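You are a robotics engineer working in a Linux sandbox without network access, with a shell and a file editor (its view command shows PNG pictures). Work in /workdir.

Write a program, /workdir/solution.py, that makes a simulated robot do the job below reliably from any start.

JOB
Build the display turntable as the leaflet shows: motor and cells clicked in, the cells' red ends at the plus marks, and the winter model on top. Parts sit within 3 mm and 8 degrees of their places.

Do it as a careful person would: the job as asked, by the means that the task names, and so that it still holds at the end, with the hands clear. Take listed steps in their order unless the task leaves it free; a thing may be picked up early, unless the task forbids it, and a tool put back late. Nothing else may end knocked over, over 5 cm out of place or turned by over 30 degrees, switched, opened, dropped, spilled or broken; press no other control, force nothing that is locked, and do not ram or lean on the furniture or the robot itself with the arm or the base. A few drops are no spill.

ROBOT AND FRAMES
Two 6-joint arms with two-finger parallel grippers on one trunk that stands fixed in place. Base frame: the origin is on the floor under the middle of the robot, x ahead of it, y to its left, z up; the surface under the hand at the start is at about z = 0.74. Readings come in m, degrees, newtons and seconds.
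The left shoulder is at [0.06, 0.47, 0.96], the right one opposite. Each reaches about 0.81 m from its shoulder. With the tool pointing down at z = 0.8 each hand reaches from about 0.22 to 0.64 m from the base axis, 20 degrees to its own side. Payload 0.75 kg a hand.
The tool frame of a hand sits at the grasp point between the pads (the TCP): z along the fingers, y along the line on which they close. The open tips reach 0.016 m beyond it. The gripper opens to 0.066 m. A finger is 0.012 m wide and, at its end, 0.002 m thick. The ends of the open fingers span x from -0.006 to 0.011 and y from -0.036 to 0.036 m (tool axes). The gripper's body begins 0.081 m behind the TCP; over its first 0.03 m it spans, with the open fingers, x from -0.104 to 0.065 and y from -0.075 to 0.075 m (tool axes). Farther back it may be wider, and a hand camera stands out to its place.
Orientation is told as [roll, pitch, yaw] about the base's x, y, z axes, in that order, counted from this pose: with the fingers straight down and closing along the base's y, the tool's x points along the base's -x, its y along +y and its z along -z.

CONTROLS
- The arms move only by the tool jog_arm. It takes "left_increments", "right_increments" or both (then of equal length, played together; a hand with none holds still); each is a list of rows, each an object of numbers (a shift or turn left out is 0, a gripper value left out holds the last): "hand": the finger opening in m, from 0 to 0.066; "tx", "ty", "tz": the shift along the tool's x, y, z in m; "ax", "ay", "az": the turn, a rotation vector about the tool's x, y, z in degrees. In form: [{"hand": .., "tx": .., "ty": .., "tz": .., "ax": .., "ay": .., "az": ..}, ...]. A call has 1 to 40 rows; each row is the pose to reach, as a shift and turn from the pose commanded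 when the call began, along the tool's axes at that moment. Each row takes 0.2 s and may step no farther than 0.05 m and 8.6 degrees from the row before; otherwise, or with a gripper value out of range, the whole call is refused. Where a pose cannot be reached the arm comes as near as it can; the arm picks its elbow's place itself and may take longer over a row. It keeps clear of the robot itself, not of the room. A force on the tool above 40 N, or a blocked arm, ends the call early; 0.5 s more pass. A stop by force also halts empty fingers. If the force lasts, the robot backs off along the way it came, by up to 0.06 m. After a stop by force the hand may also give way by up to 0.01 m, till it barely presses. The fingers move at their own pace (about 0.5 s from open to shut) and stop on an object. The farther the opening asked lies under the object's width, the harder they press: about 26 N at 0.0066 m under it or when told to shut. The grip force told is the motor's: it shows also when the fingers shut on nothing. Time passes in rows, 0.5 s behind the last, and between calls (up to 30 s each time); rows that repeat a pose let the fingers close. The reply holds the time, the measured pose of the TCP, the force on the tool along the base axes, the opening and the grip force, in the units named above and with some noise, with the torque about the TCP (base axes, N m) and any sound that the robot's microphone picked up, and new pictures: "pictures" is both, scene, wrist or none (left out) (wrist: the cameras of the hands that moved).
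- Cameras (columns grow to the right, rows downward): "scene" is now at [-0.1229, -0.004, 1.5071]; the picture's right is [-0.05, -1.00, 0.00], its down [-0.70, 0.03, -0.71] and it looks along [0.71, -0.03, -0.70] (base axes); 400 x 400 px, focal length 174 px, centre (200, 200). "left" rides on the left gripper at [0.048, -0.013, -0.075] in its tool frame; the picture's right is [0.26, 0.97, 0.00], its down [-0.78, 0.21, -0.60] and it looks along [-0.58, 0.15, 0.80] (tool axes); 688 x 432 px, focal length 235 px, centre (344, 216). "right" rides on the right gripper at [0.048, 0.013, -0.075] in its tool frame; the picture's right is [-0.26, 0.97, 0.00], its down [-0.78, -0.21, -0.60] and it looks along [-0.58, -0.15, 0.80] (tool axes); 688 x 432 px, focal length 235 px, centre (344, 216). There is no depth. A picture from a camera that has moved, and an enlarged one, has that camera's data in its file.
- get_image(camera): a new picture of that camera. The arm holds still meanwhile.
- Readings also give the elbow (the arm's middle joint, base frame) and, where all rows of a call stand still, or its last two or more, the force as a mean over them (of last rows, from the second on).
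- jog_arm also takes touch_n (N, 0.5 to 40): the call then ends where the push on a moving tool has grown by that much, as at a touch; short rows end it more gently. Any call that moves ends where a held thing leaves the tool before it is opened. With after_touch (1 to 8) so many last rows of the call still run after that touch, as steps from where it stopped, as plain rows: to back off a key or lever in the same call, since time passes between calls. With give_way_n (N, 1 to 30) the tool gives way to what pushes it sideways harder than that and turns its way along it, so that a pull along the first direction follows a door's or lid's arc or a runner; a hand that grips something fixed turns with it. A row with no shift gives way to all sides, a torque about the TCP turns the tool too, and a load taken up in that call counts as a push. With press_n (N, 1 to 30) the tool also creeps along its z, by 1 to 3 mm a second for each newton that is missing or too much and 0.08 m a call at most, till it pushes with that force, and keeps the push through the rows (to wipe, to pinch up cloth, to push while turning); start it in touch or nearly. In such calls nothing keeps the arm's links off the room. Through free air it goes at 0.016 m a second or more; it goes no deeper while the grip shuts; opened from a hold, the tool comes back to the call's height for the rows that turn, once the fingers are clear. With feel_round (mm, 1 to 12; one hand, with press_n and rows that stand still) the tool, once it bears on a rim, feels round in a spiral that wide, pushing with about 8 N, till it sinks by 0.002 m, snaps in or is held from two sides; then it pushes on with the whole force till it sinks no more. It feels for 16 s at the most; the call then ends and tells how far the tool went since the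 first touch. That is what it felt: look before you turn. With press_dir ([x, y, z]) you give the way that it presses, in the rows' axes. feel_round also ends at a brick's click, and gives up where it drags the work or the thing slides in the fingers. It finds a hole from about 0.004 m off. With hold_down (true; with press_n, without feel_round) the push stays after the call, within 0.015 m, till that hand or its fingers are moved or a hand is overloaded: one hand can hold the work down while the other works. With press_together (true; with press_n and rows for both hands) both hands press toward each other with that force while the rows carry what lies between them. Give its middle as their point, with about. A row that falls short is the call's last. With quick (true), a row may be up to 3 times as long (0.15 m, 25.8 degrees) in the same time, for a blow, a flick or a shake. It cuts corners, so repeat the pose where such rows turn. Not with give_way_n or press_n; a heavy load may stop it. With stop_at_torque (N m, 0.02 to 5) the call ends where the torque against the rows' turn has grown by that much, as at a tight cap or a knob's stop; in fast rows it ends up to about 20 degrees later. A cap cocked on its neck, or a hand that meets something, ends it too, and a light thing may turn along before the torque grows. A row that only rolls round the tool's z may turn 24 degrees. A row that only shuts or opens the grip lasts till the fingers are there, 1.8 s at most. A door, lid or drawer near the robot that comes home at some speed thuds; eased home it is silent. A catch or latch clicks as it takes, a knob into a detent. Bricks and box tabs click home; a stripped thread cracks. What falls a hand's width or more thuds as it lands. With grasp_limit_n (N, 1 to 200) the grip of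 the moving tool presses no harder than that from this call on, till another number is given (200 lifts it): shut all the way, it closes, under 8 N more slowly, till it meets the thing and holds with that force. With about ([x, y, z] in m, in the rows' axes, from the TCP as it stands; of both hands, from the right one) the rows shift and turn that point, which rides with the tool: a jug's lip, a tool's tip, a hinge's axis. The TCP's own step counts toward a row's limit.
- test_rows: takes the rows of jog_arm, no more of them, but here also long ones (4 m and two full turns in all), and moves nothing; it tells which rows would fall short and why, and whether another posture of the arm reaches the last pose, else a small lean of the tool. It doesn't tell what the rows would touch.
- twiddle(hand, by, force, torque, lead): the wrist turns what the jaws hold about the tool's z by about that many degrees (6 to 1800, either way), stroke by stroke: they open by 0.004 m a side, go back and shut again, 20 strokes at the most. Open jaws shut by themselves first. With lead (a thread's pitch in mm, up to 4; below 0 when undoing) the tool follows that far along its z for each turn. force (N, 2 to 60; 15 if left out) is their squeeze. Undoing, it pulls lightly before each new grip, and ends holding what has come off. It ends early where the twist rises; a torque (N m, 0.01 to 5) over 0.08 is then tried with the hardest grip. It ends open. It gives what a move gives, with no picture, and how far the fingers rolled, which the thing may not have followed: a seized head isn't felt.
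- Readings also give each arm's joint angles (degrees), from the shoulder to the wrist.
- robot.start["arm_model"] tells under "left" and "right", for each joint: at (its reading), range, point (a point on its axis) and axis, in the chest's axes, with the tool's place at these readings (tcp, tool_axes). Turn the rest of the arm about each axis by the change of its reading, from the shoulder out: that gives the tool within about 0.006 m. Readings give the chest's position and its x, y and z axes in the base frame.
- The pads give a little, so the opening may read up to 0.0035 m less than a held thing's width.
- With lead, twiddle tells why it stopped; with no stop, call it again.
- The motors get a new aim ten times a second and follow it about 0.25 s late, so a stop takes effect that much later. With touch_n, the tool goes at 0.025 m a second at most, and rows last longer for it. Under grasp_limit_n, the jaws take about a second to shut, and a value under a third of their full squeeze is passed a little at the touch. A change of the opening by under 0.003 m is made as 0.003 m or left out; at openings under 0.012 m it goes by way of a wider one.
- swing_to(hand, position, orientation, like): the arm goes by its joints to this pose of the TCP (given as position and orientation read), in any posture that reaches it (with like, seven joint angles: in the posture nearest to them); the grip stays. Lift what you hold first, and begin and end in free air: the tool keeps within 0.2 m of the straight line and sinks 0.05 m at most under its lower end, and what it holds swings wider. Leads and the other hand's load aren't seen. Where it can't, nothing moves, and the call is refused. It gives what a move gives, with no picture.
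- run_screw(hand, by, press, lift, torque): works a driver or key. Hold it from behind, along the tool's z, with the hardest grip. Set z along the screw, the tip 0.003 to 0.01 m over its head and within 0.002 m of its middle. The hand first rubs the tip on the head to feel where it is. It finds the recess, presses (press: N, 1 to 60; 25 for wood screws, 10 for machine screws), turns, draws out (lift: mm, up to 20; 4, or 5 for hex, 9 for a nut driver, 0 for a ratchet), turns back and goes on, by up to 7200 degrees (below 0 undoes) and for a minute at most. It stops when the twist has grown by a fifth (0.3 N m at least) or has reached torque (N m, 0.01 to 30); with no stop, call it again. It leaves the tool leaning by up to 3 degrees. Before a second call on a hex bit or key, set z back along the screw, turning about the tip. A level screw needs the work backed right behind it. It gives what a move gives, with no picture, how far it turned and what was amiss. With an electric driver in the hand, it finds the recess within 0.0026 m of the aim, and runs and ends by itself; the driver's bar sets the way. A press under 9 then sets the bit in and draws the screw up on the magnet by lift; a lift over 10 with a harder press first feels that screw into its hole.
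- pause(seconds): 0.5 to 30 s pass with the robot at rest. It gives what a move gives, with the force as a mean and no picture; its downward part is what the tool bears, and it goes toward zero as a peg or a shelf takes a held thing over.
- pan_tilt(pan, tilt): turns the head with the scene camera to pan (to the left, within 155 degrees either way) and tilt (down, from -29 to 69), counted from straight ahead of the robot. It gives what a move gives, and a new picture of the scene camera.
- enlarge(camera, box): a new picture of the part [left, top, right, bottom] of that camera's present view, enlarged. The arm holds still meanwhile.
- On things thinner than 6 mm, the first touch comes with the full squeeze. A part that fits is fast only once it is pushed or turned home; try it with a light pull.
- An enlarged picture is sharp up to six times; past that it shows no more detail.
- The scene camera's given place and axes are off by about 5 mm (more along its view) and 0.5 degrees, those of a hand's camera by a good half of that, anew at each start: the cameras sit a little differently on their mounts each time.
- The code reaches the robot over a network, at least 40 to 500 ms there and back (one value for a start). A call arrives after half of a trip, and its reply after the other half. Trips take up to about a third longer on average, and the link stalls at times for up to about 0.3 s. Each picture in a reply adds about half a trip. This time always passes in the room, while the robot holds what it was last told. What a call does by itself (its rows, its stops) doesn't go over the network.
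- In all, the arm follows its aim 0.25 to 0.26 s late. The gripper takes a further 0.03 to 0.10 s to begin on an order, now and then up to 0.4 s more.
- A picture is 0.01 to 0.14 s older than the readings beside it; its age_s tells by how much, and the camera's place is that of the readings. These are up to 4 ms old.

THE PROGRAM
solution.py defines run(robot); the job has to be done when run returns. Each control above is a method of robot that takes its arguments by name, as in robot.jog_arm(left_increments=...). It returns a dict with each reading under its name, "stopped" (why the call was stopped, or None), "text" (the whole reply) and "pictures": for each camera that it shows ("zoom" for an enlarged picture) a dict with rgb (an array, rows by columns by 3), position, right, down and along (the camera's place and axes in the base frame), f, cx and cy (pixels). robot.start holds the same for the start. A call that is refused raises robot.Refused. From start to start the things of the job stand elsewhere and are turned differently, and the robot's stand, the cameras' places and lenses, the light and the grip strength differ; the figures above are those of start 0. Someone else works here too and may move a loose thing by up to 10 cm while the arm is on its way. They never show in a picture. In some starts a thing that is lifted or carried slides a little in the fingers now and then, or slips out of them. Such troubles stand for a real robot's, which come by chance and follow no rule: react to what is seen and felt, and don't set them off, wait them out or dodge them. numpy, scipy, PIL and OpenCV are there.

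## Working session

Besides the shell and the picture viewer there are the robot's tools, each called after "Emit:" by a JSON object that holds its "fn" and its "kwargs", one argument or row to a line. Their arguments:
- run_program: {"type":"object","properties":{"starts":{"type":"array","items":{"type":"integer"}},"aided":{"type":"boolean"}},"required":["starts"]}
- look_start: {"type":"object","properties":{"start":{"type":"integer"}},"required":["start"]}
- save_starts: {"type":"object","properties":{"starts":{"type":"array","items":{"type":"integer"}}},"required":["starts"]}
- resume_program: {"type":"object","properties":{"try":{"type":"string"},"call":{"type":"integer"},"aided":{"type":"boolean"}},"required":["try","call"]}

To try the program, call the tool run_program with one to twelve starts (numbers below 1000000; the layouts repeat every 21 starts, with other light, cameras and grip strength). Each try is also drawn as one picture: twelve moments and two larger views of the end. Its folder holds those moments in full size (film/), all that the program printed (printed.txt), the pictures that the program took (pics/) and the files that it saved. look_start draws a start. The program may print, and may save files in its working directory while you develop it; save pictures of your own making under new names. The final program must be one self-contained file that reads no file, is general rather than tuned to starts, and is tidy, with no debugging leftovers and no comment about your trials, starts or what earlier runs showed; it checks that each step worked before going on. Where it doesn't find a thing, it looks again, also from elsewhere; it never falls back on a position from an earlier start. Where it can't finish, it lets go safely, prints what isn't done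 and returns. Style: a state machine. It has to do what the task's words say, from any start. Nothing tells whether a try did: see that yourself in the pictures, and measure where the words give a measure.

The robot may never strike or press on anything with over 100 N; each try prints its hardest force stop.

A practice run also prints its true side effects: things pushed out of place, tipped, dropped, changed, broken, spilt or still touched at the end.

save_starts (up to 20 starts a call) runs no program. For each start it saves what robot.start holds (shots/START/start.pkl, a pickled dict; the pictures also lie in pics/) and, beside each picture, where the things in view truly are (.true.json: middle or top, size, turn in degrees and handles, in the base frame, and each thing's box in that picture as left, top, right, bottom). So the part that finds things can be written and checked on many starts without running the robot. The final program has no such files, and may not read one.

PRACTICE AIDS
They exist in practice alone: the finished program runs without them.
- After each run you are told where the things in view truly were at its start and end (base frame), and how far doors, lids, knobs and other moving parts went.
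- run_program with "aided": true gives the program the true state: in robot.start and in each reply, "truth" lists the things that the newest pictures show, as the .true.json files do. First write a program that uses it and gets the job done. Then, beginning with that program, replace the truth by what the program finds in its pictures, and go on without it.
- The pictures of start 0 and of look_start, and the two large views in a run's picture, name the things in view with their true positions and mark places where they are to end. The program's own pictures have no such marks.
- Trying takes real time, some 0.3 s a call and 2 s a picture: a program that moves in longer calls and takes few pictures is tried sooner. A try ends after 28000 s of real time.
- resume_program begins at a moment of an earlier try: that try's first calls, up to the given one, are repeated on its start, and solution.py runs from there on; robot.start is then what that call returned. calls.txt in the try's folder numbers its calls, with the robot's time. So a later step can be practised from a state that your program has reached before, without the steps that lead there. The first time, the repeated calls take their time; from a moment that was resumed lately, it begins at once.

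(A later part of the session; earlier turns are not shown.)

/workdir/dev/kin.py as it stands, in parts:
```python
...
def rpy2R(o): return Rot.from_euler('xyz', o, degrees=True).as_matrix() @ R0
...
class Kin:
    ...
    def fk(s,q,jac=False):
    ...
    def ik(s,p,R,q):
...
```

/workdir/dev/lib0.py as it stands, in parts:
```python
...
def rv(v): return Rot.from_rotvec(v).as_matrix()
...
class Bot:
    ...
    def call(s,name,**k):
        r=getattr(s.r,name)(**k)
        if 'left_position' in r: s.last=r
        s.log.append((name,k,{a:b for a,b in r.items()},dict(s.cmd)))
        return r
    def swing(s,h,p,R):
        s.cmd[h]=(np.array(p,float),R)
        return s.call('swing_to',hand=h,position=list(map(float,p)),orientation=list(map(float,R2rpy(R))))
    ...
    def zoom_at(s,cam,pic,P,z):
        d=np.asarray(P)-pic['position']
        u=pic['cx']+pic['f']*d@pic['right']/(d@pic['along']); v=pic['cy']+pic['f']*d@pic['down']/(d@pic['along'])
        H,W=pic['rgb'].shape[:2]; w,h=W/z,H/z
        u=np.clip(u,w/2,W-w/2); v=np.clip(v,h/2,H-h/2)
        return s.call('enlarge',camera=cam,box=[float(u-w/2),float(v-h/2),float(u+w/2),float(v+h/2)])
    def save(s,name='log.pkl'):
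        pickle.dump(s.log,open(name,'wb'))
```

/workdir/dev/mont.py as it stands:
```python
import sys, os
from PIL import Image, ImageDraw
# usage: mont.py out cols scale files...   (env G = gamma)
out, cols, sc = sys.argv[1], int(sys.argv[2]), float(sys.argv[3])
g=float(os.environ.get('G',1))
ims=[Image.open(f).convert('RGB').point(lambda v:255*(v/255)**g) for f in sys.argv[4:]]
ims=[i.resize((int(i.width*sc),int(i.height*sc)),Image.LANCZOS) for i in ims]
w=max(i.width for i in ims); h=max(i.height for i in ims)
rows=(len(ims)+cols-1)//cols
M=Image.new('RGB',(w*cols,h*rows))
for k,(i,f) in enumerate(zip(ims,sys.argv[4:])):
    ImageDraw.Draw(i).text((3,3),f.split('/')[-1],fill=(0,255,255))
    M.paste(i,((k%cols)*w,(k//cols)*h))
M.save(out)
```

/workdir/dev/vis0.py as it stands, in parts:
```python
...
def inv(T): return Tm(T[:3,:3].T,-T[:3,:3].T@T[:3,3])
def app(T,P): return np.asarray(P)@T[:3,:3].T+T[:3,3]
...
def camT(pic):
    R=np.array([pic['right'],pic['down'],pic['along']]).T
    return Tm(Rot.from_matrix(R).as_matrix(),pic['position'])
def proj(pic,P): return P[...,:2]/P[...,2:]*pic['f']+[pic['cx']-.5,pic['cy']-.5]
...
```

```bash
cd /workdir; cat > dev/ank.py <<'EOF'
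import sys; sys.path.insert(0,'/workdir/dev')
from kin import *
np.set_printoptions(suppress=True,linewidth=200,precision=2)
for run,s in (('005_start11',11),('006_start19',19),('007_start4',4),('007_start7',7),('007_start12',12)):
  log=pickle.load(open(f'/workdir/runs/{run}/log.pkl','rb')); st=pickle.load(open(f'/workdir/shots/{s}/start.pkl','rb'))
  for h in ('left','right'):
    K=Kin(st['arm_model'][h],np.array([0,0,.96])); L=[];T=[];G=[]; ok=False
    for name,k,r,cmd in log:
        if name=='swing_to' and k['hand']==h: ok=True
        if name!='jog_arm' or h+'_increments' not in k: continue
        if 'out of reach' in r['text']: ok=False
        if not ok: continue
        q=np.radians(r[h+'_joint angles'])[J]; q=K.ik(np.array(r[h+'_position']),rpy2R(r[h+'_orientation']),q); qc=K.ik(*cmd[h],q)
        p,R,Jm=K.fk(q,True); L.append(qc-q); T.append(Jm.T@np.r_[r[h+'_contact_force'],r[h+'_wrist_torque']]); 
        G.append(Jm[2])
    if len(L)<8: continue
    L,T,G=map(np.array,(L,T,G)); print(run,h,len(L))
    for j in range(6):
        A=np.c_[T[:,j],G[:,j],np.ones(len(L))] if j in(1,2) else np.c_[T[:,j],np.ones(len(L))]
        x=np.linalg.lstsq(A,L[:,j],rcond=None)[0]
        print('  j',j,'K %.1f'%(-1/x[0]),'rest deg',np.degrees(x[1:]),'rms deg %.3f'%np.degrees((A@x-L[:,j]).std()),'tau range',np.percentile(T[:,j],[3,97]),'lag',np.degrees(np.percentile(L[:,j],[3,97])))
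EOF
python3 dev/ank.py
```

```text
005_start11 left 68
  j 0 K 477.1 rest deg [-0.01] rms deg 0.142 tau range [-0.35  0.59] lag [-0.24  0.22]
  j 1 K 151.8 rest deg [ 1.19 -0.51] rms deg 0.613 tau range [-0.67  1.07] lag [-2.42 -0.22]
  j 2 K 205.2 rest deg [-4.53 -1.39] rms deg 0.169 tau range [-1.46  1.78] lag [-0.82  0.24]
  j 3 K 3711.4 rest deg [-0.07] rms deg 0.066 tau range [-0.15  0.21] lag [-0.15  0.12]
  j 4 K -535.2 rest deg [-0.02] rms deg 0.210 tau range [-1.11  1.27] lag [-0.38  0.29]
  j 5 K 26.8 rest deg [-0.04] rms deg 0.135 tau range [-0.05  0.04] lag [-0.28  0.21]
006_start19 left 32
  j 0 K -1613.6 rest deg [-0.09] rms deg 0.180 tau range [-0.37  0.52] lag [-0.43  0.12]
  j 1 K 131.1 rest deg [-1.16 -1.43] rms deg 0.735 tau range [-1.31  0.7 ] lag [-2.28  0.09]
  j 2 K 147.2 rest deg [3.79 0.64] rms deg 0.573 tau range [-1.64  1.9 ] lag [-1.4   0.17]
  j 3 K -199.4 rest deg [0.11] rms deg 0.166 tau range [-0.22  0.14] lag [-0.15  0.37]
  j 4 K -246.7 rest deg [-0.03] rms deg 0.340 tau range [-1.22  1.33] lag [-0.46  0.38]
  j 5 K 12.2 rest deg [-0.] rms deg 0.229 tau range [-0.07  0.03] lag [-0.25  0.58]
007_start4 left 27
  j 0 K 177.5 rest deg [-0.09] rms deg 0.171 tau range [-0.4   0.32] lag [-0.35  0.26]
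  j 1 K -91.9 rest deg [ 1.69 -0.32] rms deg 0.644 tau range [-0.88  1.31] lag [-2.58  0.09]
  j 2 K 246.2 rest deg [ 0.06 -0.28] rms deg 0.523 tau range [-2.44  2.42] lag [-1.58  0.6 ]
  j 3 K 139.5 rest deg [0.01] rms deg 0.223 tau range [-0.18  0.17] lag [-0.33  0.46]
  j 4 K -581.6 rest deg [-0.14] rms deg 0.367 tau range [-2.21  2.12] lag [-0.64  0.58]
  j 5 K -17.5 rest deg [-0.12] rms deg 0.255 tau range [-0.03  0.05] lag [-0.55  0.41]
007_start4 right 32
  j 0 K 155.5 rest deg [0.05] rms deg 0.213 tau range [-0.32  0.43] lag [-0.33  0.45]
  j 1 K -216.1 rest deg [1.96 0.08] rms deg 0.777 tau range [-0.91  1.21] lag [-2.12  0.54]
  j 2 K 233.3 rest deg [-1.99 -1.18] rms deg 0.774 tau range [-2.35  2.34] lag [-2.12  0.86]
  j 3 K -371.9 rest deg [-0.] rms deg 0.164 tau range [-0.14  0.2 ] lag [-0.28  0.31]
  j 4 K -748.3 rest deg [0.12] rms deg 0.483 tau range [-1.8   1.35] lag [-0.94  0.83]
  j 5 K 13.3 rest deg [0.1] rms deg 0.319 tau range [-0.04  0.04] lag [-0.33  0.7 ]
007_start7 left 32
  j 0 K -13544.1 rest deg [0.] rms deg 0.099 tau range [-0.45  0.46] lag [-0.16  0.19]
  j 1 K -367.5 rest deg [-3.51 -2.14] rms deg 3.450 tau range [-0.68  1.13] lag [-2.32  2.04]
  j 2 K 235.1 rest deg [ 2.73 -1.15] rms deg 6.665 tau range [-2.44  2.17] lag [-5.39  0.05]
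  j 3 K 85.5 rest deg [0.01] rms deg 0.187 tau range [-0.2   0.18] lag [-0.38  0.34]
  j 4 K -293.1 rest deg [0.8] rms deg 3.383 tau range [-2.27  1.82] lag [-0.34  2.78]
  j 5 K -128.1 rest deg [0.01] rms deg 0.305 tau range [-0.03  0.04] lag [-0.48  0.47]
007_start7 right 32
  j 0 K 2689.0 rest deg [-0.06] rms deg 0.183 tau range [-0.22  0.45] lag [-0.34  0.27]
  j 1 K 437.6 rest deg [ 0.84 -0.41] rms deg 0.584 tau range [-0.91  0.64] lag [-1.91 -0.1 ]
  j 2 K 182.1 rest deg [ 0.62 -0.3 ] rms deg 0.215 tau range [-1.8  1.9] lag [-1.17  0.3 ]
  j 3 K 107.5 rest deg [0.01] rms deg 0.178 tau range [-0.15  0.23] lag [-0.24  0.31]
  j 4 K -453.7 rest deg [0.09] rms deg 0.338 tau range [-1.3   0.91] lag [-0.58  0.6 ]
  j 5 K 43.8 rest deg [-0.01] rms deg 0.278 tau range [-0.05  0.04] lag [-0.51  0.46]
007_start12 left 32
  j 0 K 268.0 rest deg [-0.] rms deg 0.130 tau range [-0.36  0.41] lag [-0.24  0.21]
  j 1 K -96.4 rest deg [-0.95 -1.42] rms deg 0.686 tau range [-1.27  1.11] lag [-2.1   0.19]
  j 2 K 282.8 rest deg [7.08 1.36] rms deg 0.594 tau range [-2.52  2.33] lag [-1.89  0.44]
  j 3 K 50.9 rest deg [-0.04] rms deg 0.187 tau range [-0.16  0.2 ] lag [-0.35  0.3 ]
  j 4 K -1555.8 rest deg [0.07] rms deg 0.382 tau range [-2.1   1.94] lag [-0.46  0.76]
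  j 5 K -89.7 rest deg [-0.01] rms deg 0.277 tau range [-0.05  0.05] lag [-0.49  0.5 ]
007_start12 right 32
  j 0 K 199.5 rest deg [0.06] rms deg 0.259 tau range [-0.34  0.35] lag [-0.32  0.64]
  j 1 K -537.6 rest deg [2.64 0.28] rms deg 0.739 tau range [-0.86  0.84] lag [-2.27  0.08]
  j 2 K 184.5 rest deg [-2.86 -1.3 ] rms deg 0.352 tau range [-2.03  2.07] lag [-1.49  0.39]
  j 3 K 317.7 rest deg [0.] rms deg 0.196 tau range [-0.18  0.15] lag [-0.3   0.44]
  j 4 K -468.7 rest deg [0.07] rms deg 0.305 tau range [-1.57  1.22] lag [-0.43  0.69]
  j 5 K -24.8 rest deg [0.12] rms deg 0.276 tau range [-0.04  0.05] lag [-0.21  0.57]
```

```bash
cd /workdir; G=0.7 python3 dev/mont.py /tmp/m.png 3 0.9 runs/004_start0/pics/0{25,29,32,35,39,42}_zoom.png
```

```text
(no output)
```

View /tmp/m.png

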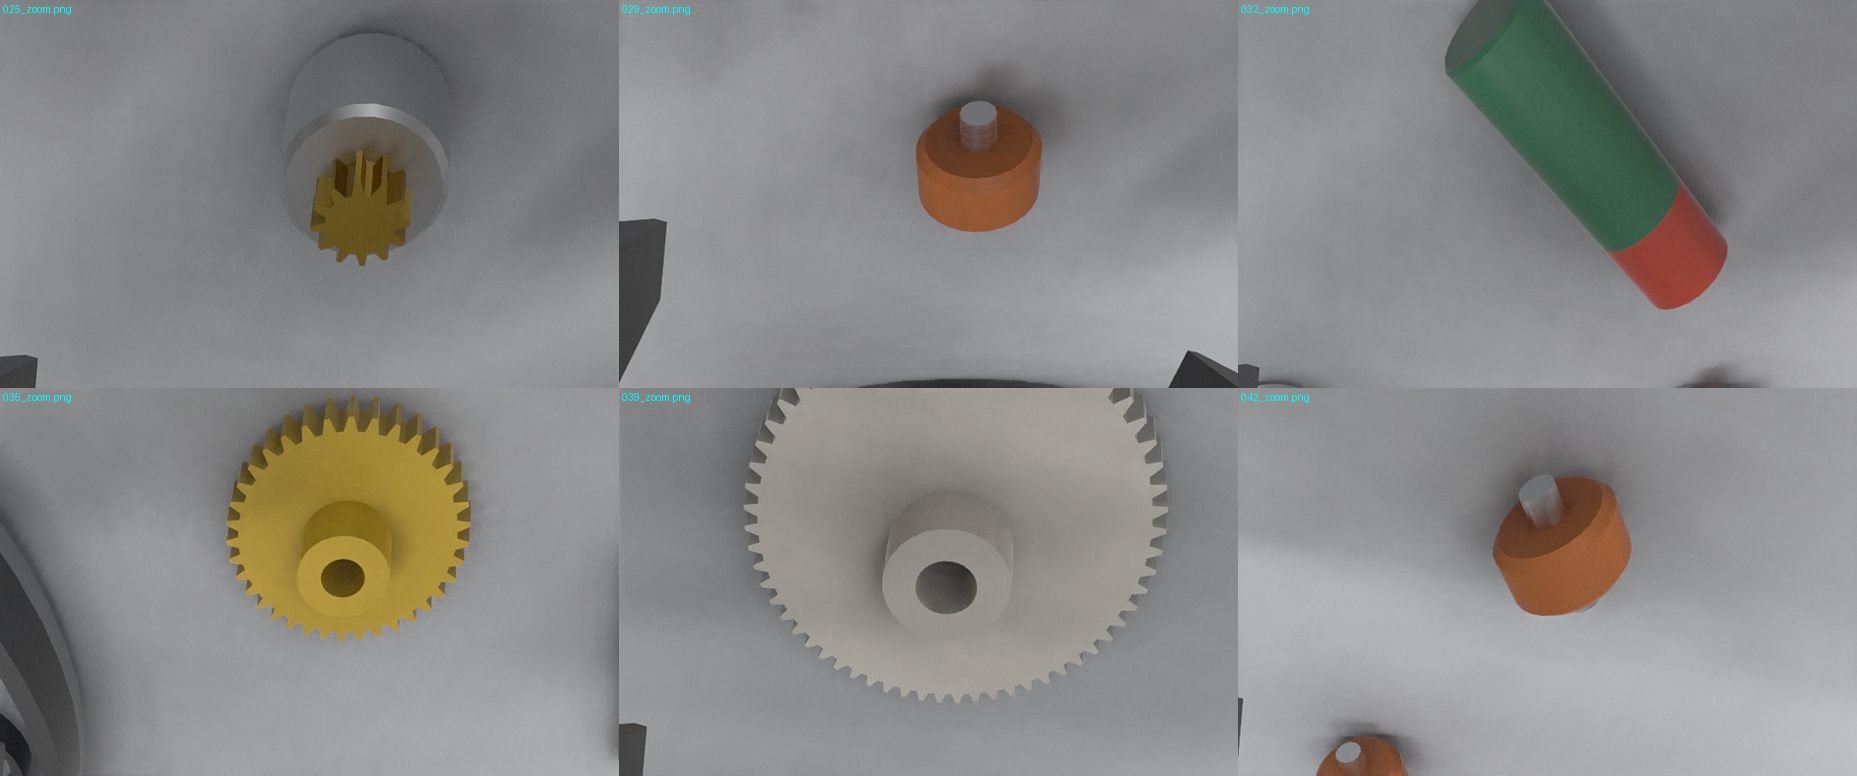

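```bash
cd /workdir; cat > dev/e5.py <<'EOF'
def run(robot):
    b=Bot(robot)
    b.swing('right',[0.28,-0.5,1.05],rpy2R([0,0,0]))
    b.swing('left',[0.28,0.5,1.05],rpy2R([0,0,0]))
    r=b.call('pan_tilt',pan=0,tilt=48); pic=r['pictures']['scene']
    X,Y=np.meshgrid(np.arange(.2,.83,.02),np.arange(-.62,.53,.02)); d=np.c_[X.ravel(),Y.ravel(),0*X.ravel()+.75]-pic['position']
    u=pic['cx']+pic['f']*(d@pic['right'])/(d@pic['along']); v=pic['cy']+pic['f']*(d@pic['down'])/(d@pic['along'])
    size=max(400*pic['f']/950,400/6)
    vs=np.linspace(v.min(),v.max()-size,int(np.ceil((v.max()-v.min())/size)))
    n=0
    for i,v0 in enumerate(vs):
        mid=(v.min()+v.max())/2
        sel=(v>=v0)&(v<=v0+size) if i==0 else v>vs[0]+size
        if i==0: sel=v<=mid
        else: sel=v>mid
        for u0 in np.linspace(u[sel].min(),u[sel].max()-size,int(np.ceil((u[sel].max()-u[sel].min())/size))):
            b.call('enlarge',camera='scene',box=[float(u0),float(v0),float(u0+size),float(v0+size)]); n+=1
    print('tiles',n)
    b.save()
EOF
cat dev/lib0.py dev/e5.py > solution.py
```

```text
(no output)
```

Emit:
{"fn": "run_program", "kwargs": {
  "starts": [0,1,2,3,4,5,6,7,8,9],
  "aided": true
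}}

```text
start 0: the program ran to its end; ended at 6 s after 10 calls; force stops 0; side effects: none; picture: runs/008_start0/film.png
truly, at the start (base frame, m): turntable base middle [0.557, 0.032, 0.768], turned -91.0 degrees; small gear middle [0.569, 0.177, 0.746], turned 102.0 degrees; large gear middle [0.676, 0.297, 0.746], turned -86.0 degrees; orange roller middle [0.42, 0.108, 0.749], turned 151.0 degrees; turntable platter middle [0.447, -0.248, 0.758], turned 16.0 degrees; mounted winter model middle [0.46, -0.432, 0.766], turned -118.0 degrees; small motor middle [0.377, 0.027, 0.752], turned -135.0 degrees; green cell middle [0.459, 0.186, 0.747], turned -166.0 degrees; green cell middle [0.36, 0.119, 0.747], turned 4.0 degrees; cell rest middle [0.496, 0.285, 0.745], turned -90.0 degrees; roller rest middle [0.606, 0.285, 0.744], turned -90.0 degrees
truly, at the end (base frame, m): turntable base middle [0.557, 0.032, 0.768], turned -91.0 degrees; small gear middle [0.569, 0.177, 0.746], turned 102.0 degrees; large gear middle [0.676, 0.297, 0.746], turned -86.0 degrees; orange roller middle [0.42, 0.108, 0.749], turned 151.0 degrees; turntable platter middle [0.447, -0.248, 0.758], turned 16.0 degrees; mounted winter model middle [0.46, -0.432, 0.766], turned -118.0 degrees; small motor middle [0.377, 0.027, 0.752], turned -135.0 degrees; green cell middle [0.459, 0.186, 0.747], turned -166.0 degrees; green cell middle [0.36, 0.119, 0.747], turned 4.0 degrees; model fuel can middle [0.291, 0.62, 0.751], turned -75.0 degrees; model tool chest middle [0.221, 0.69, 0.748], turned -80.0 degrees; turret shell middle [0.306, 0.708, 0.752], turned -84.0 degrees; model aerial middle [0.466, 0.63, 0.776], turned -90.0 degrees; cell rest middle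 [0.496, 0.285, 0.745], turned -90.0 degrees; model gun middle [0.388, 0.787, 0.746], turned -87.0 degrees
tiles 7

start 1: the program ran to its end; ended at 7 s after 10 calls; force stops 0; side effects: none; picture: runs/008_start1/film.png
truly, at the start (base frame, m): turntable base middle [0.551, -0.082, 0.768], turned -16.0 degrees; small gear middle [0.374, 0.084, 0.746], turned 125.0 degrees; large gear middle [0.64, 0.153, 0.746], turned -20.0 degrees; orange roller middle [0.345, 0.253, 0.749], turned 35.0 degrees; orange roller middle [0.699, 0.432, 0.749], turned 78.0 degrees; orange roller middle [0.489, 0.16, 0.749], turned 101.0 degrees; turntable platter middle [0.581, -0.308, 0.758], turned 179.0 degrees; mounted winter model middle [0.582, -0.489, 0.766], turned 11.0 degrees; small motor middle [0.46, 0.066, 0.752], turned -93.0 degrees; green cell middle [0.463, 0.222, 0.751], turned 18.0 degrees; green cell middle [0.354, 0.159, 0.747], turned -46.0 degrees; cell rest middle [0.507, 0.255, 0.745], turned -81.0 degrees; roller rest middle [0.606, 0.285, 0.744], turned -90.0 degrees
truly, at the end (base frame, m): turntable base middle [0.551, -0.082, 0.768], turned -16.0 degrees; small gear middle [0.374, 0.084, 0.746], turned 125.0 degrees; large gear middle [0.64, 0.153, 0.746], turned -20.0 degrees; orange roller middle [0.345, 0.253, 0.749], turned 35.0 degrees; orange roller middle [0.699, 0.432, 0.749], turned 78.0 degrees; orange roller middle [0.489, 0.16, 0.749], turned 101.0 degrees; turntable platter middle [0.581, -0.308, 0.758], turned 179.0 degrees; mounted winter model middle [0.582, -0.489, 0.766], turned 11.0 degrees; small motor middle [0.46, 0.066, 0.752], turned -93.0 degrees; green cell middle [0.463, 0.222, 0.751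], turned 18.0 degrees; green cell middle [0.354, 0.159, 0.747], turned -46.0 degrees; model fuel can middle [0.291, 0.62, 0.751], turned -75.0 degrees; model fuel can middle [0.221, 0.62, 0.751], turned -105.0 degrees; model tool chest middle [0.221, 0.69, 0.748], turned -80.0 degrees; turret shell middle [0.306, 0.708, 0.752], turned -84.0 degrees; model aerial middle [0.466, 0.63, 0.776], turned -90.0 degrees
tiles 7

start 2: the program ran to its end; ended at 6 s after 10 calls; force stops 0; side effects: none; picture: runs/008_start2/film.png
truly, at the start (base frame, m): turntable base middle [0.481, -0.016, 0.768], turned -87.0 degrees; small gear middle [0.633, -0.052, 0.746], turned -156.0 degrees; large gear middle [0.642, 0.138, 0.746], turned -73.0 degrees; turntable platter middle [0.581, -0.259, 0.758], turned -69.0 degrees; mounted winter model middle [0.377, -0.504, 0.766], turned -89.0 degrees; green cell middle [0.401, 0.139, 0.747], turned -31.0 degrees; turret shell middle [0.306, 0.708, 0.752], turned -84.0 degrees; model tool chest middle [0.221, 0.69, 0.748], turned -80.0 degrees; model fuel can middle [0.291, 0.62, 0.751], turned -75.0 degrees; model gun middle [0.388, 0.787, 0.746], turned -87.0 degrees; armoured car chassis middle [0.351, 1.03, 0.772], turned -90.0 degrees
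truly, at the end (base frame, m): turntable base middle [0.481, -0.016, 0.768], turned -87.0 degrees; large gear middle [0.642, 0.138, 0.746], turned -73.0 degrees; turntable platter middle [0.581, -0.259, 0.758], turned -69.0 degrees; mounted winter model middle [0.377, -0.504, 0.766], turned -89.0 degrees; model fuel can middle [0.291, 0.62, 0.751], turned -75.0 degrees; model tool chest middle [0.221, 0.69, 0.748], turned -80.0 degrees; turret shell middle [0.306, 0.708, 0.752], turned -84.0 degrees; cell rest middle [0.497, 0.318, 0.745], turned -105.0 degrees; model gun middle [0.388, 0.787, 0.746], turned -87.0 degrees
tiles 7

start 3: the program ran to its end; ended at 11 s after 10 calls; force stops 0; side effects: none; picture: runs/008_start3/film.png
truly, at the start (base frame, m): turntable base middle [0.591, -0.004, 0.768], turned -4.0 degrees; small gear middle [0.467, -0.144, 0.746], turned -119.0 degrees; large gear middle [0.42, 0.001, 0.746], turned -15.0 degrees; orange roller middle [0.584, 0.149, 0.749], turned 45.0 degrees; orange roller middle [0.671, 0.18, 0.749], turned 179.0 degrees; orange roller middle [0.736, 0.324, 0.749], turned 124.0 degrees; turntable platter middle [0.418, -0.292, 0.758], turned 174.0 degrees; mounted winter model middle [0.605, -0.353, 0.766], turned 9.0 degrees; small motor middle [0.379, 0.131, 0.752], turned 122.0 degrees; green cell middle [0.387, 0.384, 0.747], turned 8.0 degrees; green cell middle [0.334, 0.261, 0.747], turned -84.0 degrees; cell rest middle [0.496, 0.285, 0.745], turned -90.0 degrees; roller rest middle [0.606, 0.285, 0.744], turned -90.0 degrees
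truly, at the end (base frame, m): turntable base middle [0.591, -0.004, 0.768], turned -4.0 degrees; small gear middle [0.467, -0.144, 0.746], turned -119.0 degrees; large gear middle [0.42, 0.001, 0.746], turned -15.0 degrees; orange roller middle [0.584, 0.149, 0.749], turned 45.0 degrees; orange roller middle [0.671, 0.18, 0.749], turned 179.0 degrees; orange roller middle [0.736, 0.324, 0.749], turned 124.0 degrees; turntable platter middle [0.418, -0.292, 0.758], turned 174.0 degrees; mounted winter model middle [0.605, -0.353, 0.766], turned 9.0 degrees; small motor middle [0.379, 0.131, 0.752], turned 122.0 degrees; green cell middle [0.387, 0.384, 0.747], turned 8.0 degrees; green cell middle [0.334, 0.261, 0.747], turned -84.0 degrees; model tool chest middle [0.221, 0.69, 0.748], turned -80.0 degrees; turret shell middle [0.306, 0.708, 0.752], turned -84.0 degrees; model aerial middle [0.466, 0.63, 0.776], turned -90.0 degrees; cell rest middle [0.496, 0.285, 0.745], turned -90.0 degrees; model gun middle [0.388, 0.787, 0.746], turned -87.0 degrees
tiles 7

start 4: the program ran to its end; ended at 7 s after 10 calls; force stops 0; side effects: none; picture: runs/008_start4/film.png
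truly, at the start (base frame, m): turntable base middle [0.468, -0.015, 0.768], turned -93.0 degrees; small gear middle [0.308, 0.149, 0.746], turned 175.0 degrees; large gear middle [0.569, 0.156, 0.746], turned -113.0 degrees; orange roller middle [0.527, 0.371, 0.749], turned -109.0 degrees; orange roller middle [0.554, 0.302, 0.749], turned -84.0 degrees; orange roller middle [0.681, 0.179, 0.749], turned -161.0 degrees; turntable platter middle [0.577, -0.265, 0.758], turned 166.0 degrees; mounted winter model middle [0.371, -0.353, 0.766], turned 89.0 degrees; small motor middle [0.433, 0.155, 0.752], turned -20.0 degrees; green cell middle [0.442, 0.292, 0.75], turned -4.0 degrees; green cell middle [0.475, 0.207, 0.747], turned -146.0 degrees; cell rest middle [0.496, 0.285, 0.745], turned -90.0 degrees; roller rest middle [0.606, 0.285, 0.744], turned -90.0 degrees
truly, at the end (base frame, m): turntable base middle [0.468, -0.015, 0.768], turned -93.0 degrees; small gear middle [0.308, 0.149, 0.746], turned 175.0 degrees; large gear middle [0.569, 0.156, 0.746], turned -113.0 degrees; orange roller middle [0.527, 0.371, 0.749], turned -109.0 degrees; orange roller middle [0.554, 0.302, 0.749], turned -84.0 degrees; orange roller middle [0.681, 0.179, 0.749], turned -161.0 degrees; turntable platter middle [0.577, -0.265, 0.758], turned 166.0 degrees; mounted winter model middle [0.371, -0.353, 0.766], turned 89.0 degrees; small motor middle [0.433, 0.155, 0.752], turned -20.0 degrees; green cell middle [0.442, 0.292, 0.75], turned -4.0 degrees; green cell middle [0.475, 0.207, 0.747], turned -146.0 degrees; model fuel can middle [0.291, 0.62, 0.751], turned -75.0 degrees; model fuel can middle [0.221, 0.62, 0.751], turned -105.0 degrees; model tool chest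 middle [0.221, 0.69, 0.748], turned -80.0 degrees; turret shell middle [0.306, 0.708, 0.752], turned -84.0 degrees; model aerial middle [0.466, 0.63, 0.776], turned -90.0 degrees
tiles 7

start 5: the program ran to its end; ended at 8 s after 10 calls; force stops 0; side effects: none; picture: runs/008_start5/film.png
truly, at the start (base frame, m): turntable base middle [0.59, -0.032, 0.768], turned 99.0 degrees; small gear middle [0.727, 0.234, 0.746], turned 118.0 degrees; large gear middle [0.443, 0.405, 0.746], turned -104.0 degrees; orange roller middle [0.473, 0.369, 0.749], turned 49.0 degrees; orange roller middle [0.533, 0.132, 0.749], turned -127.0 degrees; orange roller middle [0.705, 0.384, 0.749], turned -154.0 degrees; turntable platter middle [0.546, -0.261, 0.758], turned -84.0 degrees; mounted winter model middle [0.58, -0.441, 0.766], turned 61.0 degrees; small motor middle [0.439, 0.122, 0.752], turned -35.0 degrees; green cell middle [0.411, 0.233, 0.747], turned -64.0 degrees; cell rest middle [0.51, 0.234, 0.745], turned -90.0 degrees; roller rest middle [0.606, 0.285, 0.744], turned -90.0 degrees; model aerial middle [0.466, 0.63, 0.776], turned -90.0 degrees; model fuel can middle [0.291, 0.62, 0.751], turned -75.0 degrees
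truly, at the end (base frame, m): turntable base middle [0.59, -0.032, 0.768], turned 99.0 degrees; small gear middle [0.727, 0.234, 0.746], turned 118.0 degrees; large gear middle [0.443, 0.405, 0.746], turned -104.0 degrees; orange roller middle [0.473, 0.369, 0.749], turned 49.0 degrees; orange roller middle [0.533, 0.132, 0.749], turned -127.0 degrees; orange roller middle [0.705, 0.384, 0.749], turned -154.0 degrees; turntable platter middle [0.546, -0.261, 0.758], turned -84.0 degrees; mounted winter model middle [0.58, -0.441, 0.766], turned 61.0 degrees; small motor middle [0.439, 0.122, 0.752], turned -35.0 degrees; green cell middle [0.411, 0.233, 0.747], turned -64.0 degrees; model fuel can middle [0.291, 0.62, 0.751], turned -75.0 degrees; model tool chest middle [0.221, 0.69, 0.748], turned -80.0 degrees; turret shell middle [0.306, 0.708, 0.752], turned -84.0 degrees; model aerial middle [0.466, 0.63, 0.776], turned -90.0 degrees; model gun middle [0.388, 0.787, 0.746], turned -87.0 degrees
tiles 7

start 6: the program ran to its end; ended at 6 s after 10 calls; force stops 0; side effects: none; picture: runs/008_start6/film.png
truly, at the start (base frame, m): turntable base middle [0.495, -0.035, 0.768], turned -88.0 degrees; small gear middle [0.711, 0.28, 0.746], turned -90.0 degrees; large gear middle [0.386, 0.277, 0.746], turned 85.0 degrees; orange roller middle [0.662, 0.351, 0.749], turned 121.0 degrees; orange roller middle [0.393, 0.173, 0.749], turned -127.0 degrees; orange roller middle [0.621, 0.176, 0.749], turned -35.0 degrees; turntable platter middle [0.392, -0.28, 0.758], turned -177.0 degrees; mounted winter model middle [0.624, -0.405, 0.766], turned -106.0 degrees; small motor middle [0.543, 0.139, 0.752], turned -166.0 degrees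; green cell middle [0.54, 0.295, 0.752], turned -170.0 degrees; green cell middle [0.509, 0.208, 0.747], turned 173.0 degrees; cell rest middle [0.501, 0.305, 0.745], turned -96.0 degrees; roller rest middle [0.606, 0.285, 0.744], turned -90.0 degrees; turntable leaflet middle [0.746, -0.09, 0.873], turned -80.0 degrees
truly, at the end (base frame, m): turntable base middle [0.495, -0.035, 0.768], turned -88.0 degrees; small gear middle [0.711, 0.28, 0.746], turned -90.0 degrees; large gear middle [0.386, 0.277, 0.746], turned 85.0 degrees; orange roller middle [0.662, 0.351, 0.749], turned 121.0 degrees; orange roller middle [0.393, 0.173, 0.749], turned -127.0 degrees; orange roller middle [0.621, 0.176, 0.749], turned -35.0 degrees; turntable platter middle [0.392, -0.28, 0.758], turned -177.0 degrees; mounted winter model middle [0.624, -0.405, 0.766], turned -106.0 degrees; small motor middle [0.543, 0.139, 0.752], turned -166.0 degrees; green cell middle [0.54, 0.295, 0.752], turned -170.0 degrees; green cell middle [0.509, 0.208, 0.747], turned 173.0 degrees; model fuel can middle [0.291, 0.62, 0.751], turned -75.0 degrees; model fuel can middle [0.221, 0.62, 0.751], turned -105.0 degrees; model tool chest middle [0.221, 0.69, 0.748], turned -80.0 degrees; turret shell middle [0.306, 0.708, 0.752], turned -84.0 degrees; model aerial middle [0.466, 0.63, 0.776], turned -90.0 degrees
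tiles 7

start 7: the program ran to its end; ended at 7 s after 10 calls; force stops 0; side effects: none; picture: runs/008_start7/film.png
truly, at the start (base frame, m): turntable base middle [0.375, -0.073, 0.768], turned 97.0 degrees; small gear middle [0.512, -0.104, 0.746], turned -170.0 degrees; large gear middle [0.659, 0.18, 0.746], turned 0.0 degrees; orange roller middle [0.544, -0.047, 0.749], turned 174.0 degrees; orange roller middle [0.433, 0.162, 0.749], turned -68.0 degrees; turntable platter middle [0.59, -0.264, 0.758], turned -178.0 degrees; mounted winter model middle [0.567, -0.472, 0.766], turned 3.0 degrees; small motor middle [0.58, 0.157, 0.752], turned -82.0 degrees; green cell middle [0.398, 0.402, 0.747], turned -147.0 degrees; green cell middle [0.442, 0.277, 0.747], turned -105.0 degrees; cell rest middle [0.511, 0.291, 0.745], turned -76.0 degrees; roller rest middle [0.606, 0.285, 0.744], turned -90.0 degrees
truly, at the end (base frame, m): turntable base middle [0.375, -0.073, 0.768], turned 97.0 degrees; small gear middle [0.512, -0.104, 0.746], turned -170.0 degrees; large gear middle [0.659, 0.18, 0.746], turned 0.0 degrees; orange roller middle [0.544, -0.047, 0.749], turned 174.0 degrees; orange roller middle [0.433, 0.162, 0.749], turned -68.0 degrees; turntable platter middle [0.59, -0.264, 0.758], turned -178.0 degrees; mounted winter model middle [0.567, -0.472, 0.766], turned 3.0 degrees; small motor middle [0.58, 0.157, 0.752], turned -82.0 degrees; green cell middle [0.398, 0.402, 0.747], turned -147.0 degrees; green cell middle [0.442, 0.277, 0.747], turned -105.0 degrees; model fuel can middle [0.291, 0.62, 0.751], turned -75.0 degrees; model fuel can middle [0.221, 0.62, 0.751], turned -105.0 degrees; model tool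 chest middle [0.221, 0.69, 0.748], turned -80.0 degrees; turret shell middle [0.306, 0.708, 0.752], turned -84.0 degrees; model aerial middle [0.466, 0.63, 0.776], turned -90.0 degrees; cell rest middle [0.511, 0.291, 0.745], turned -76.0 degrees
tiles 7

start 8: the program ran to its end; ended at 6 s after 10 calls; force stops 0; side effects: none; picture: runs/008_start8/film.png
truly, at the start (base frame, m): turntable base middle [0.545, -0.035, 0.768], turned -174.0 degrees; small gear middle [0.463, 0.206, 0.746], turned -141.0 degrees; large gear middle [0.63, 0.136, 0.746], turned 149.0 degrees; orange roller middle [0.733, 0.31, 0.749], turned -149.0 degrees; orange roller middle [0.657, 0.412, 0.749], turned 57.0 degrees; turntable platter middle [0.528, -0.269, 0.758], turned -16.0 degrees; mounted winter model middle [0.593, -0.45, 0.766], turned 76.0 degrees; small motor middle [0.472, 0.109, 0.752], turned 1.0 degrees; green cell middle [0.599, 0.431, 0.747], turned -131.0 degrees; green cell middle [0.396, 0.232, 0.747], turned -31.0 degrees; cell rest middle [0.546, 0.285, 0.745], turned -90.0 degrees; roller rest middle [0.656, 0.285, 0.744], turned -90.0 degrees
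truly, at the end (base frame, m): turntable base middle [0.545, -0.035, 0.768], turned -174.0 degrees; small gear middle [0.463, 0.206, 0.746], turned -141.0 degrees; large gear middle [0.63, 0.136, 0.746], turned 149.0 degrees; orange roller middle [0.733, 0.31, 0.749], turned -149.0 degrees; orange roller middle [0.657, 0.412, 0.749], turned 57.0 degrees; turntable platter middle [0.528, -0.269, 0.758], turned -16.0 degrees; mounted winter model middle [0.593, -0.45, 0.766], turned 76.0 degrees; green cell middle [0.599, 0.431, 0.747], turned -131.0 degrees; green cell middle [0.396, 0.232, 0.747], turned -31.0 degrees; model fuel can middle [0.271, 0.62, 0.751], turned -105.0 degrees; model fuel can middle [0.341, 0.62, 0.751], turned -75.0 degrees; model tool chest middle [0.271, 0.69, 0.748], turned -80.0 degrees; turret shell middle [0.356, 0.708, 0.752], turned -84.0 degrees; model aerial middle [0.516, 0.63, 0.776], turned -90.0 degrees
tiles 7

start 9: the program ran to its end; ended at 6 s after 10 calls; force stops 0; side effects: none; picture: runs/008_start9/film.png
truly, at the start (base frame, m): turntable base middle [0.574, -0.04, 0.768], turned -91.0 degrees; small gear middle [0.411, -0.062, 0.746], turned -25.0 degrees; large gear middle [0.658, 0.12, 0.746], turned -146.0 degrees; orange roller middle [0.544, 0.127, 0.749], turned 27.0 degrees; orange roller middle [0.478, 0.165, 0.749], turned -165.0 degrees; orange roller middle [0.443, 0.051, 0.749], turned 84.0 degrees; turntable platter middle [0.566, -0.266, 0.758], turned -168.0 degrees; mounted winter model middle [0.422, -0.463, 0.766], turned -26.0 degrees; small motor middle [0.332, 0.001, 0.752], turned 61.0 degrees; green cell middle [0.456, 0.211, 0.747], turned 5.0 degrees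; green cell middle [0.336, 0.064, 0.747], turned -30.0 degrees; cell rest middle [0.496, 0.285, 0.745], turned -90.0 degrees; roller rest middle [0.606, 0.285, 0.744], turned -90.0 degrees
truly, at the end (base frame, m): turntable base middle [0.574, -0.04, 0.768], turned -91.0 degrees; small gear middle [0.411, -0.062, 0.746], turned -25.0 degrees; large gear middle [0.658, 0.12, 0.746], turned -146.0 degrees; orange roller middle [0.544, 0.127, 0.749], turned 27.0 degrees; orange roller middle [0.478, 0.165, 0.749], turned -165.0 degrees; orange roller middle [0.443, 0.051, 0.749], turned 84.0 degrees; turntable platter middle [0.566, -0.266, 0.758], turned -168.0 degrees; mounted winter model middle [0.422, -0.463, 0.766], turned -26.0 degrees; small motor middle [0.332, 0.001, 0.752], turned 61.0 degrees; green cell middle [0.456, 0.211, 0.747], turned 5.0 degrees; green cell middle [0.336, 0.064, 0.747], turned -30.0 degrees; model fuel can middle [0.291, 0.62, 0.751], turned -75.0 degrees; model fuel can middle [0.221, 0.62, 0.751], turned -105.0 degrees; model tool chest middle [0.221, 0.69, 0.748], turned -80.0 degrees; turret shell middle [0.306, 0.708, 0.752], turned -84.0 degrees; model aerial middle [0.466, 0.63, 0.776], turned -90.0 degrees
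tiles 7
```

```bash
cd /workdir; cat > dev/ortho.py <<'EOF'
import sys; sys.path.insert(0,'/workdir/dev')
from vis0 import *
def ortho(pics,res=.0015,z=.75):
    xs=np.arange(.85,.15,-res); ys=np.arange(.56,-.66,-res); X,Y=np.meshgrid(xs,ys,indexing='ij'); P=np.dstack([X,Y,0*X+z])
    A=np.zeros(X.shape+(3,),np.float32); W=np.zeros(X.shape,np.float32)
    for pic in pics:
        uv=proj(pic,app(inv(camT(pic)),P)).astype(np.float32); h,w=pic['rgb'].shape[:2]
        k=np.clip(np.minimum(np.minimum(uv[...,0],w-1-uv[...,0]),np.minimum(uv[...,1],h-1-uv[...,1])),0,20)*(pic['f']/900)**4
        A+=cv2.remap(pic['rgb'].astype(np.float32),uv[...,0],uv[...,1],cv2.INTER_LINEAR)*k[...,None]; W+=k
    return A/np.maximum(W,1e-9)[...,None]
if __name__=='__main__':
    ims=[]
    for s in sys.argv[1:]:
        log=pickle.load(open(f'/workdir/runs/008_start{s}/log.pkl','rb'))
        pics=[r['pictures']['zoom'] for n,k,r,c in log if n=='enlarge']+[r['pictures']['scene'] for n,k,r,c in log if n=='pan_tilt']
        ims.append(np.clip(ortho(pics,.00135),0,255).astype(np.uint8))
    save('/tmp/m.png',ims)
EOF
python3 dev/ortho.py 1 4 5 8
```

```text
(no output)
```

View /tmp/m.png

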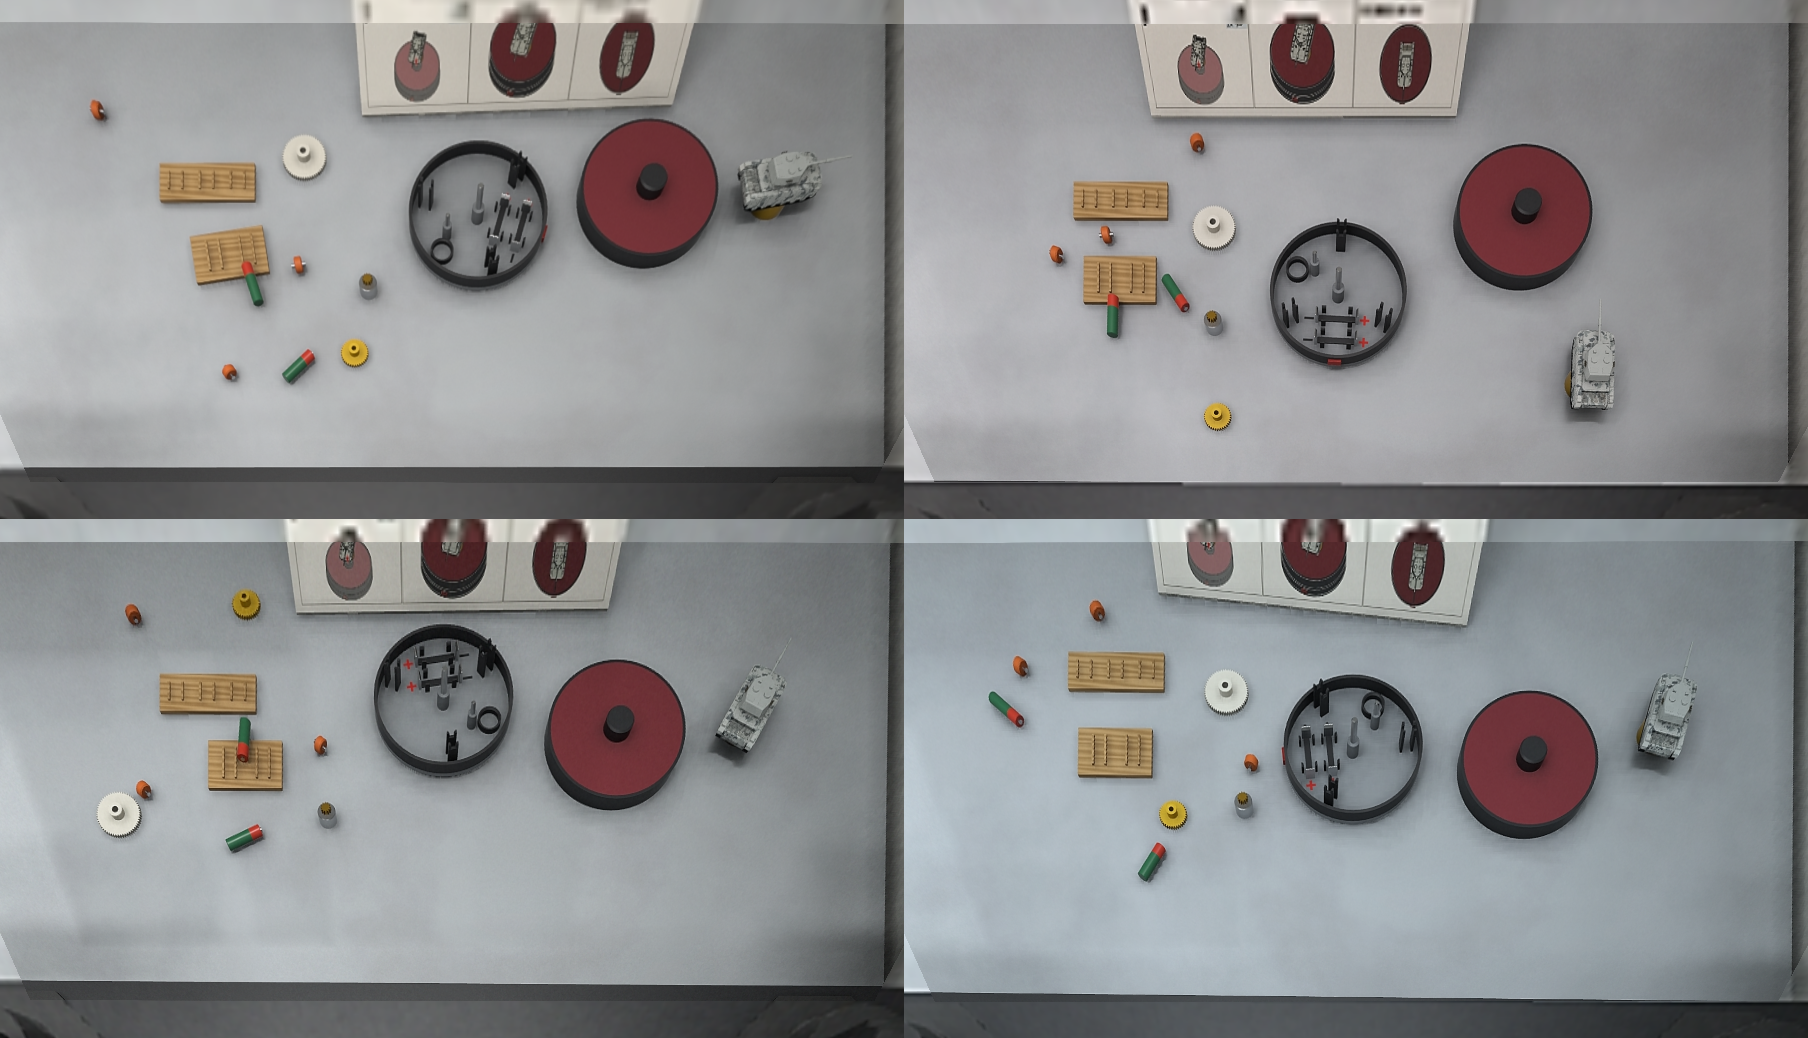

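```bash
cd /workdir; cat > dev/e6.py <<'EOF'
def look(b,h,P,az,el,dist,flip,z=(2.5,)):
    d=np.array([np.cos(np.radians(az))*np.cos(np.radians(el)),np.sin(np.radians(az))*np.cos(np.radians(el)),-np.sin(np.radians(el))])
    y=np.array([-np.sin(np.radians(az)),np.cos(np.radians(az)),0])*(-1 if flip else 1); x=np.cross(y,d)
    R=np.c_[x,y,d]@rv([0,np.radians(9),0])
    p=np.array(P)-dist*d-R@[.048,.013,-.075]
    try: b.swing(h,p+[0,0,.02],R)
    except b.r.Refused as e: print('refused',az,el,flip); return
    r=b.call('get_image',camera=h); pic=r['pictures'][h]
    for k in z: b.zoom_at(h,pic,P,k)
def run(robot):
    b=Bot(robot)
    b.swing('left',[0.28,0.5,1.05],rpy2R([0,0,0]))
    M=[.371,-.353,.766]; P=[.577,-.265,.76]
    for az,el,dist,flip in ((20,89,.24,0),(90,89,.24,0),(20,50,.22,0),(80,55,.22,0),(-50,55,.22,0),(180,70,.22,0),(90,25,.25,0),(-70,25,.25,0),(50,20,.22,0),(-110,25,.25,0),(90,15,.27,0),(-90,15,.27,0)):
        b.swing('right',[0.33,-0.35,1.0],rpy2R([0,0,0]))
        look(b,'right',M,az,el,dist,flip,(2.2,))
    for az,el,dist,flip in ((20,80,.27,0),(20,50,.27,0),(-30,45,.27,0),(-40,25,.3,0)):
        b.swing('right',[0.33,-0.3,1.0],rpy2R([0,0,0]))
        look(b,'right',P,az,el,dist,flip,(2,5))
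    b.save()
EOF
cat dev/lib0.py dev/e6.py > solution.py
```

```text
(no output)
```

Emit:
{"fn": "run_program", "kwargs": {
  "starts": [4],
  "aided": true
}}

```text
start 4: the program ran to its end; ended at 84 s after 69 calls; force stops 0; side effects: none; picture: runs/009_start4/film.png
truly, at the start (base frame, m): turntable base middle [0.468, -0.015, 0.768], turned -93.0 degrees; small gear middle [0.308, 0.149, 0.746], turned 175.0 degrees; large gear middle [0.569, 0.156, 0.746], turned -113.0 degrees; orange roller middle [0.527, 0.371, 0.749], turned -109.0 degrees; orange roller middle [0.554, 0.302, 0.749], turned -84.0 degrees; orange roller middle [0.681, 0.179, 0.749], turned -161.0 degrees; turntable platter middle [0.577, -0.265, 0.758], turned 166.0 degrees; mounted winter model middle [0.371, -0.353, 0.766], turned 89.0 degrees; small motor middle [0.433, 0.155, 0.752], turned -20.0 degrees; green cell middle [0.442, 0.292, 0.75], turned -4.0 degrees; green cell middle [0.475, 0.207, 0.747], turned -146.0 degrees; cell rest middle [0.496, 0.285, 0.745], turned -90.0 degrees; roller rest middle [0.606, 0.285, 0.744], turned -90.0 degrees
truly, at the end (base frame, m): turntable base middle [0.468, -0.015, 0.768], turned -93.0 degrees; small gear middle [0.308, 0.149, 0.746], turned 175.0 degrees; large gear middle [0.569, 0.156, 0.746], turned -113.0 degrees; orange roller middle [0.527, 0.371, 0.749], turned -109.0 degrees; orange roller middle [0.554, 0.302, 0.749], turned -84.0 degrees; orange roller middle [0.681, 0.179, 0.749], turned -161.0 degrees; turntable platter middle [0.577, -0.265, 0.758], turned 166.0 degrees; mounted winter model middle [0.371, -0.353, 0.766], turned 89.0 degrees; small motor middle [0.433, 0.155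, 0.752], turned -20.0 degrees; green cell middle [0.442, 0.292, 0.75], turned -4.0 degrees; green cell middle [0.475, 0.207, 0.747], turned -146.0 degrees; model fuel can middle [0.291, 0.62, 0.751], turned -75.0 degrees; model fuel can middle [0.221, 0.62, 0.751], turned -105.0 degrees; model tool chest middle [0.221, 0.69, 0.748], turned -80.0 degrees; turret shell middle [0.306, 0.708, 0.752], turned -84.0 degrees; model aerial middle [0.466, 0.63, 0.776], turned -90.0 degrees
```

```bash
cd /workdir; cat runs/009_start4/printed.txt; ls runs/009_start4/pics/*zoom.png | wc -l; G=0.7 python3 dev/mont.py /tmp/m.png 3 0.9 $(ls runs/009_start4/pics/*zoom.png | head -12)
```

```text
20
```

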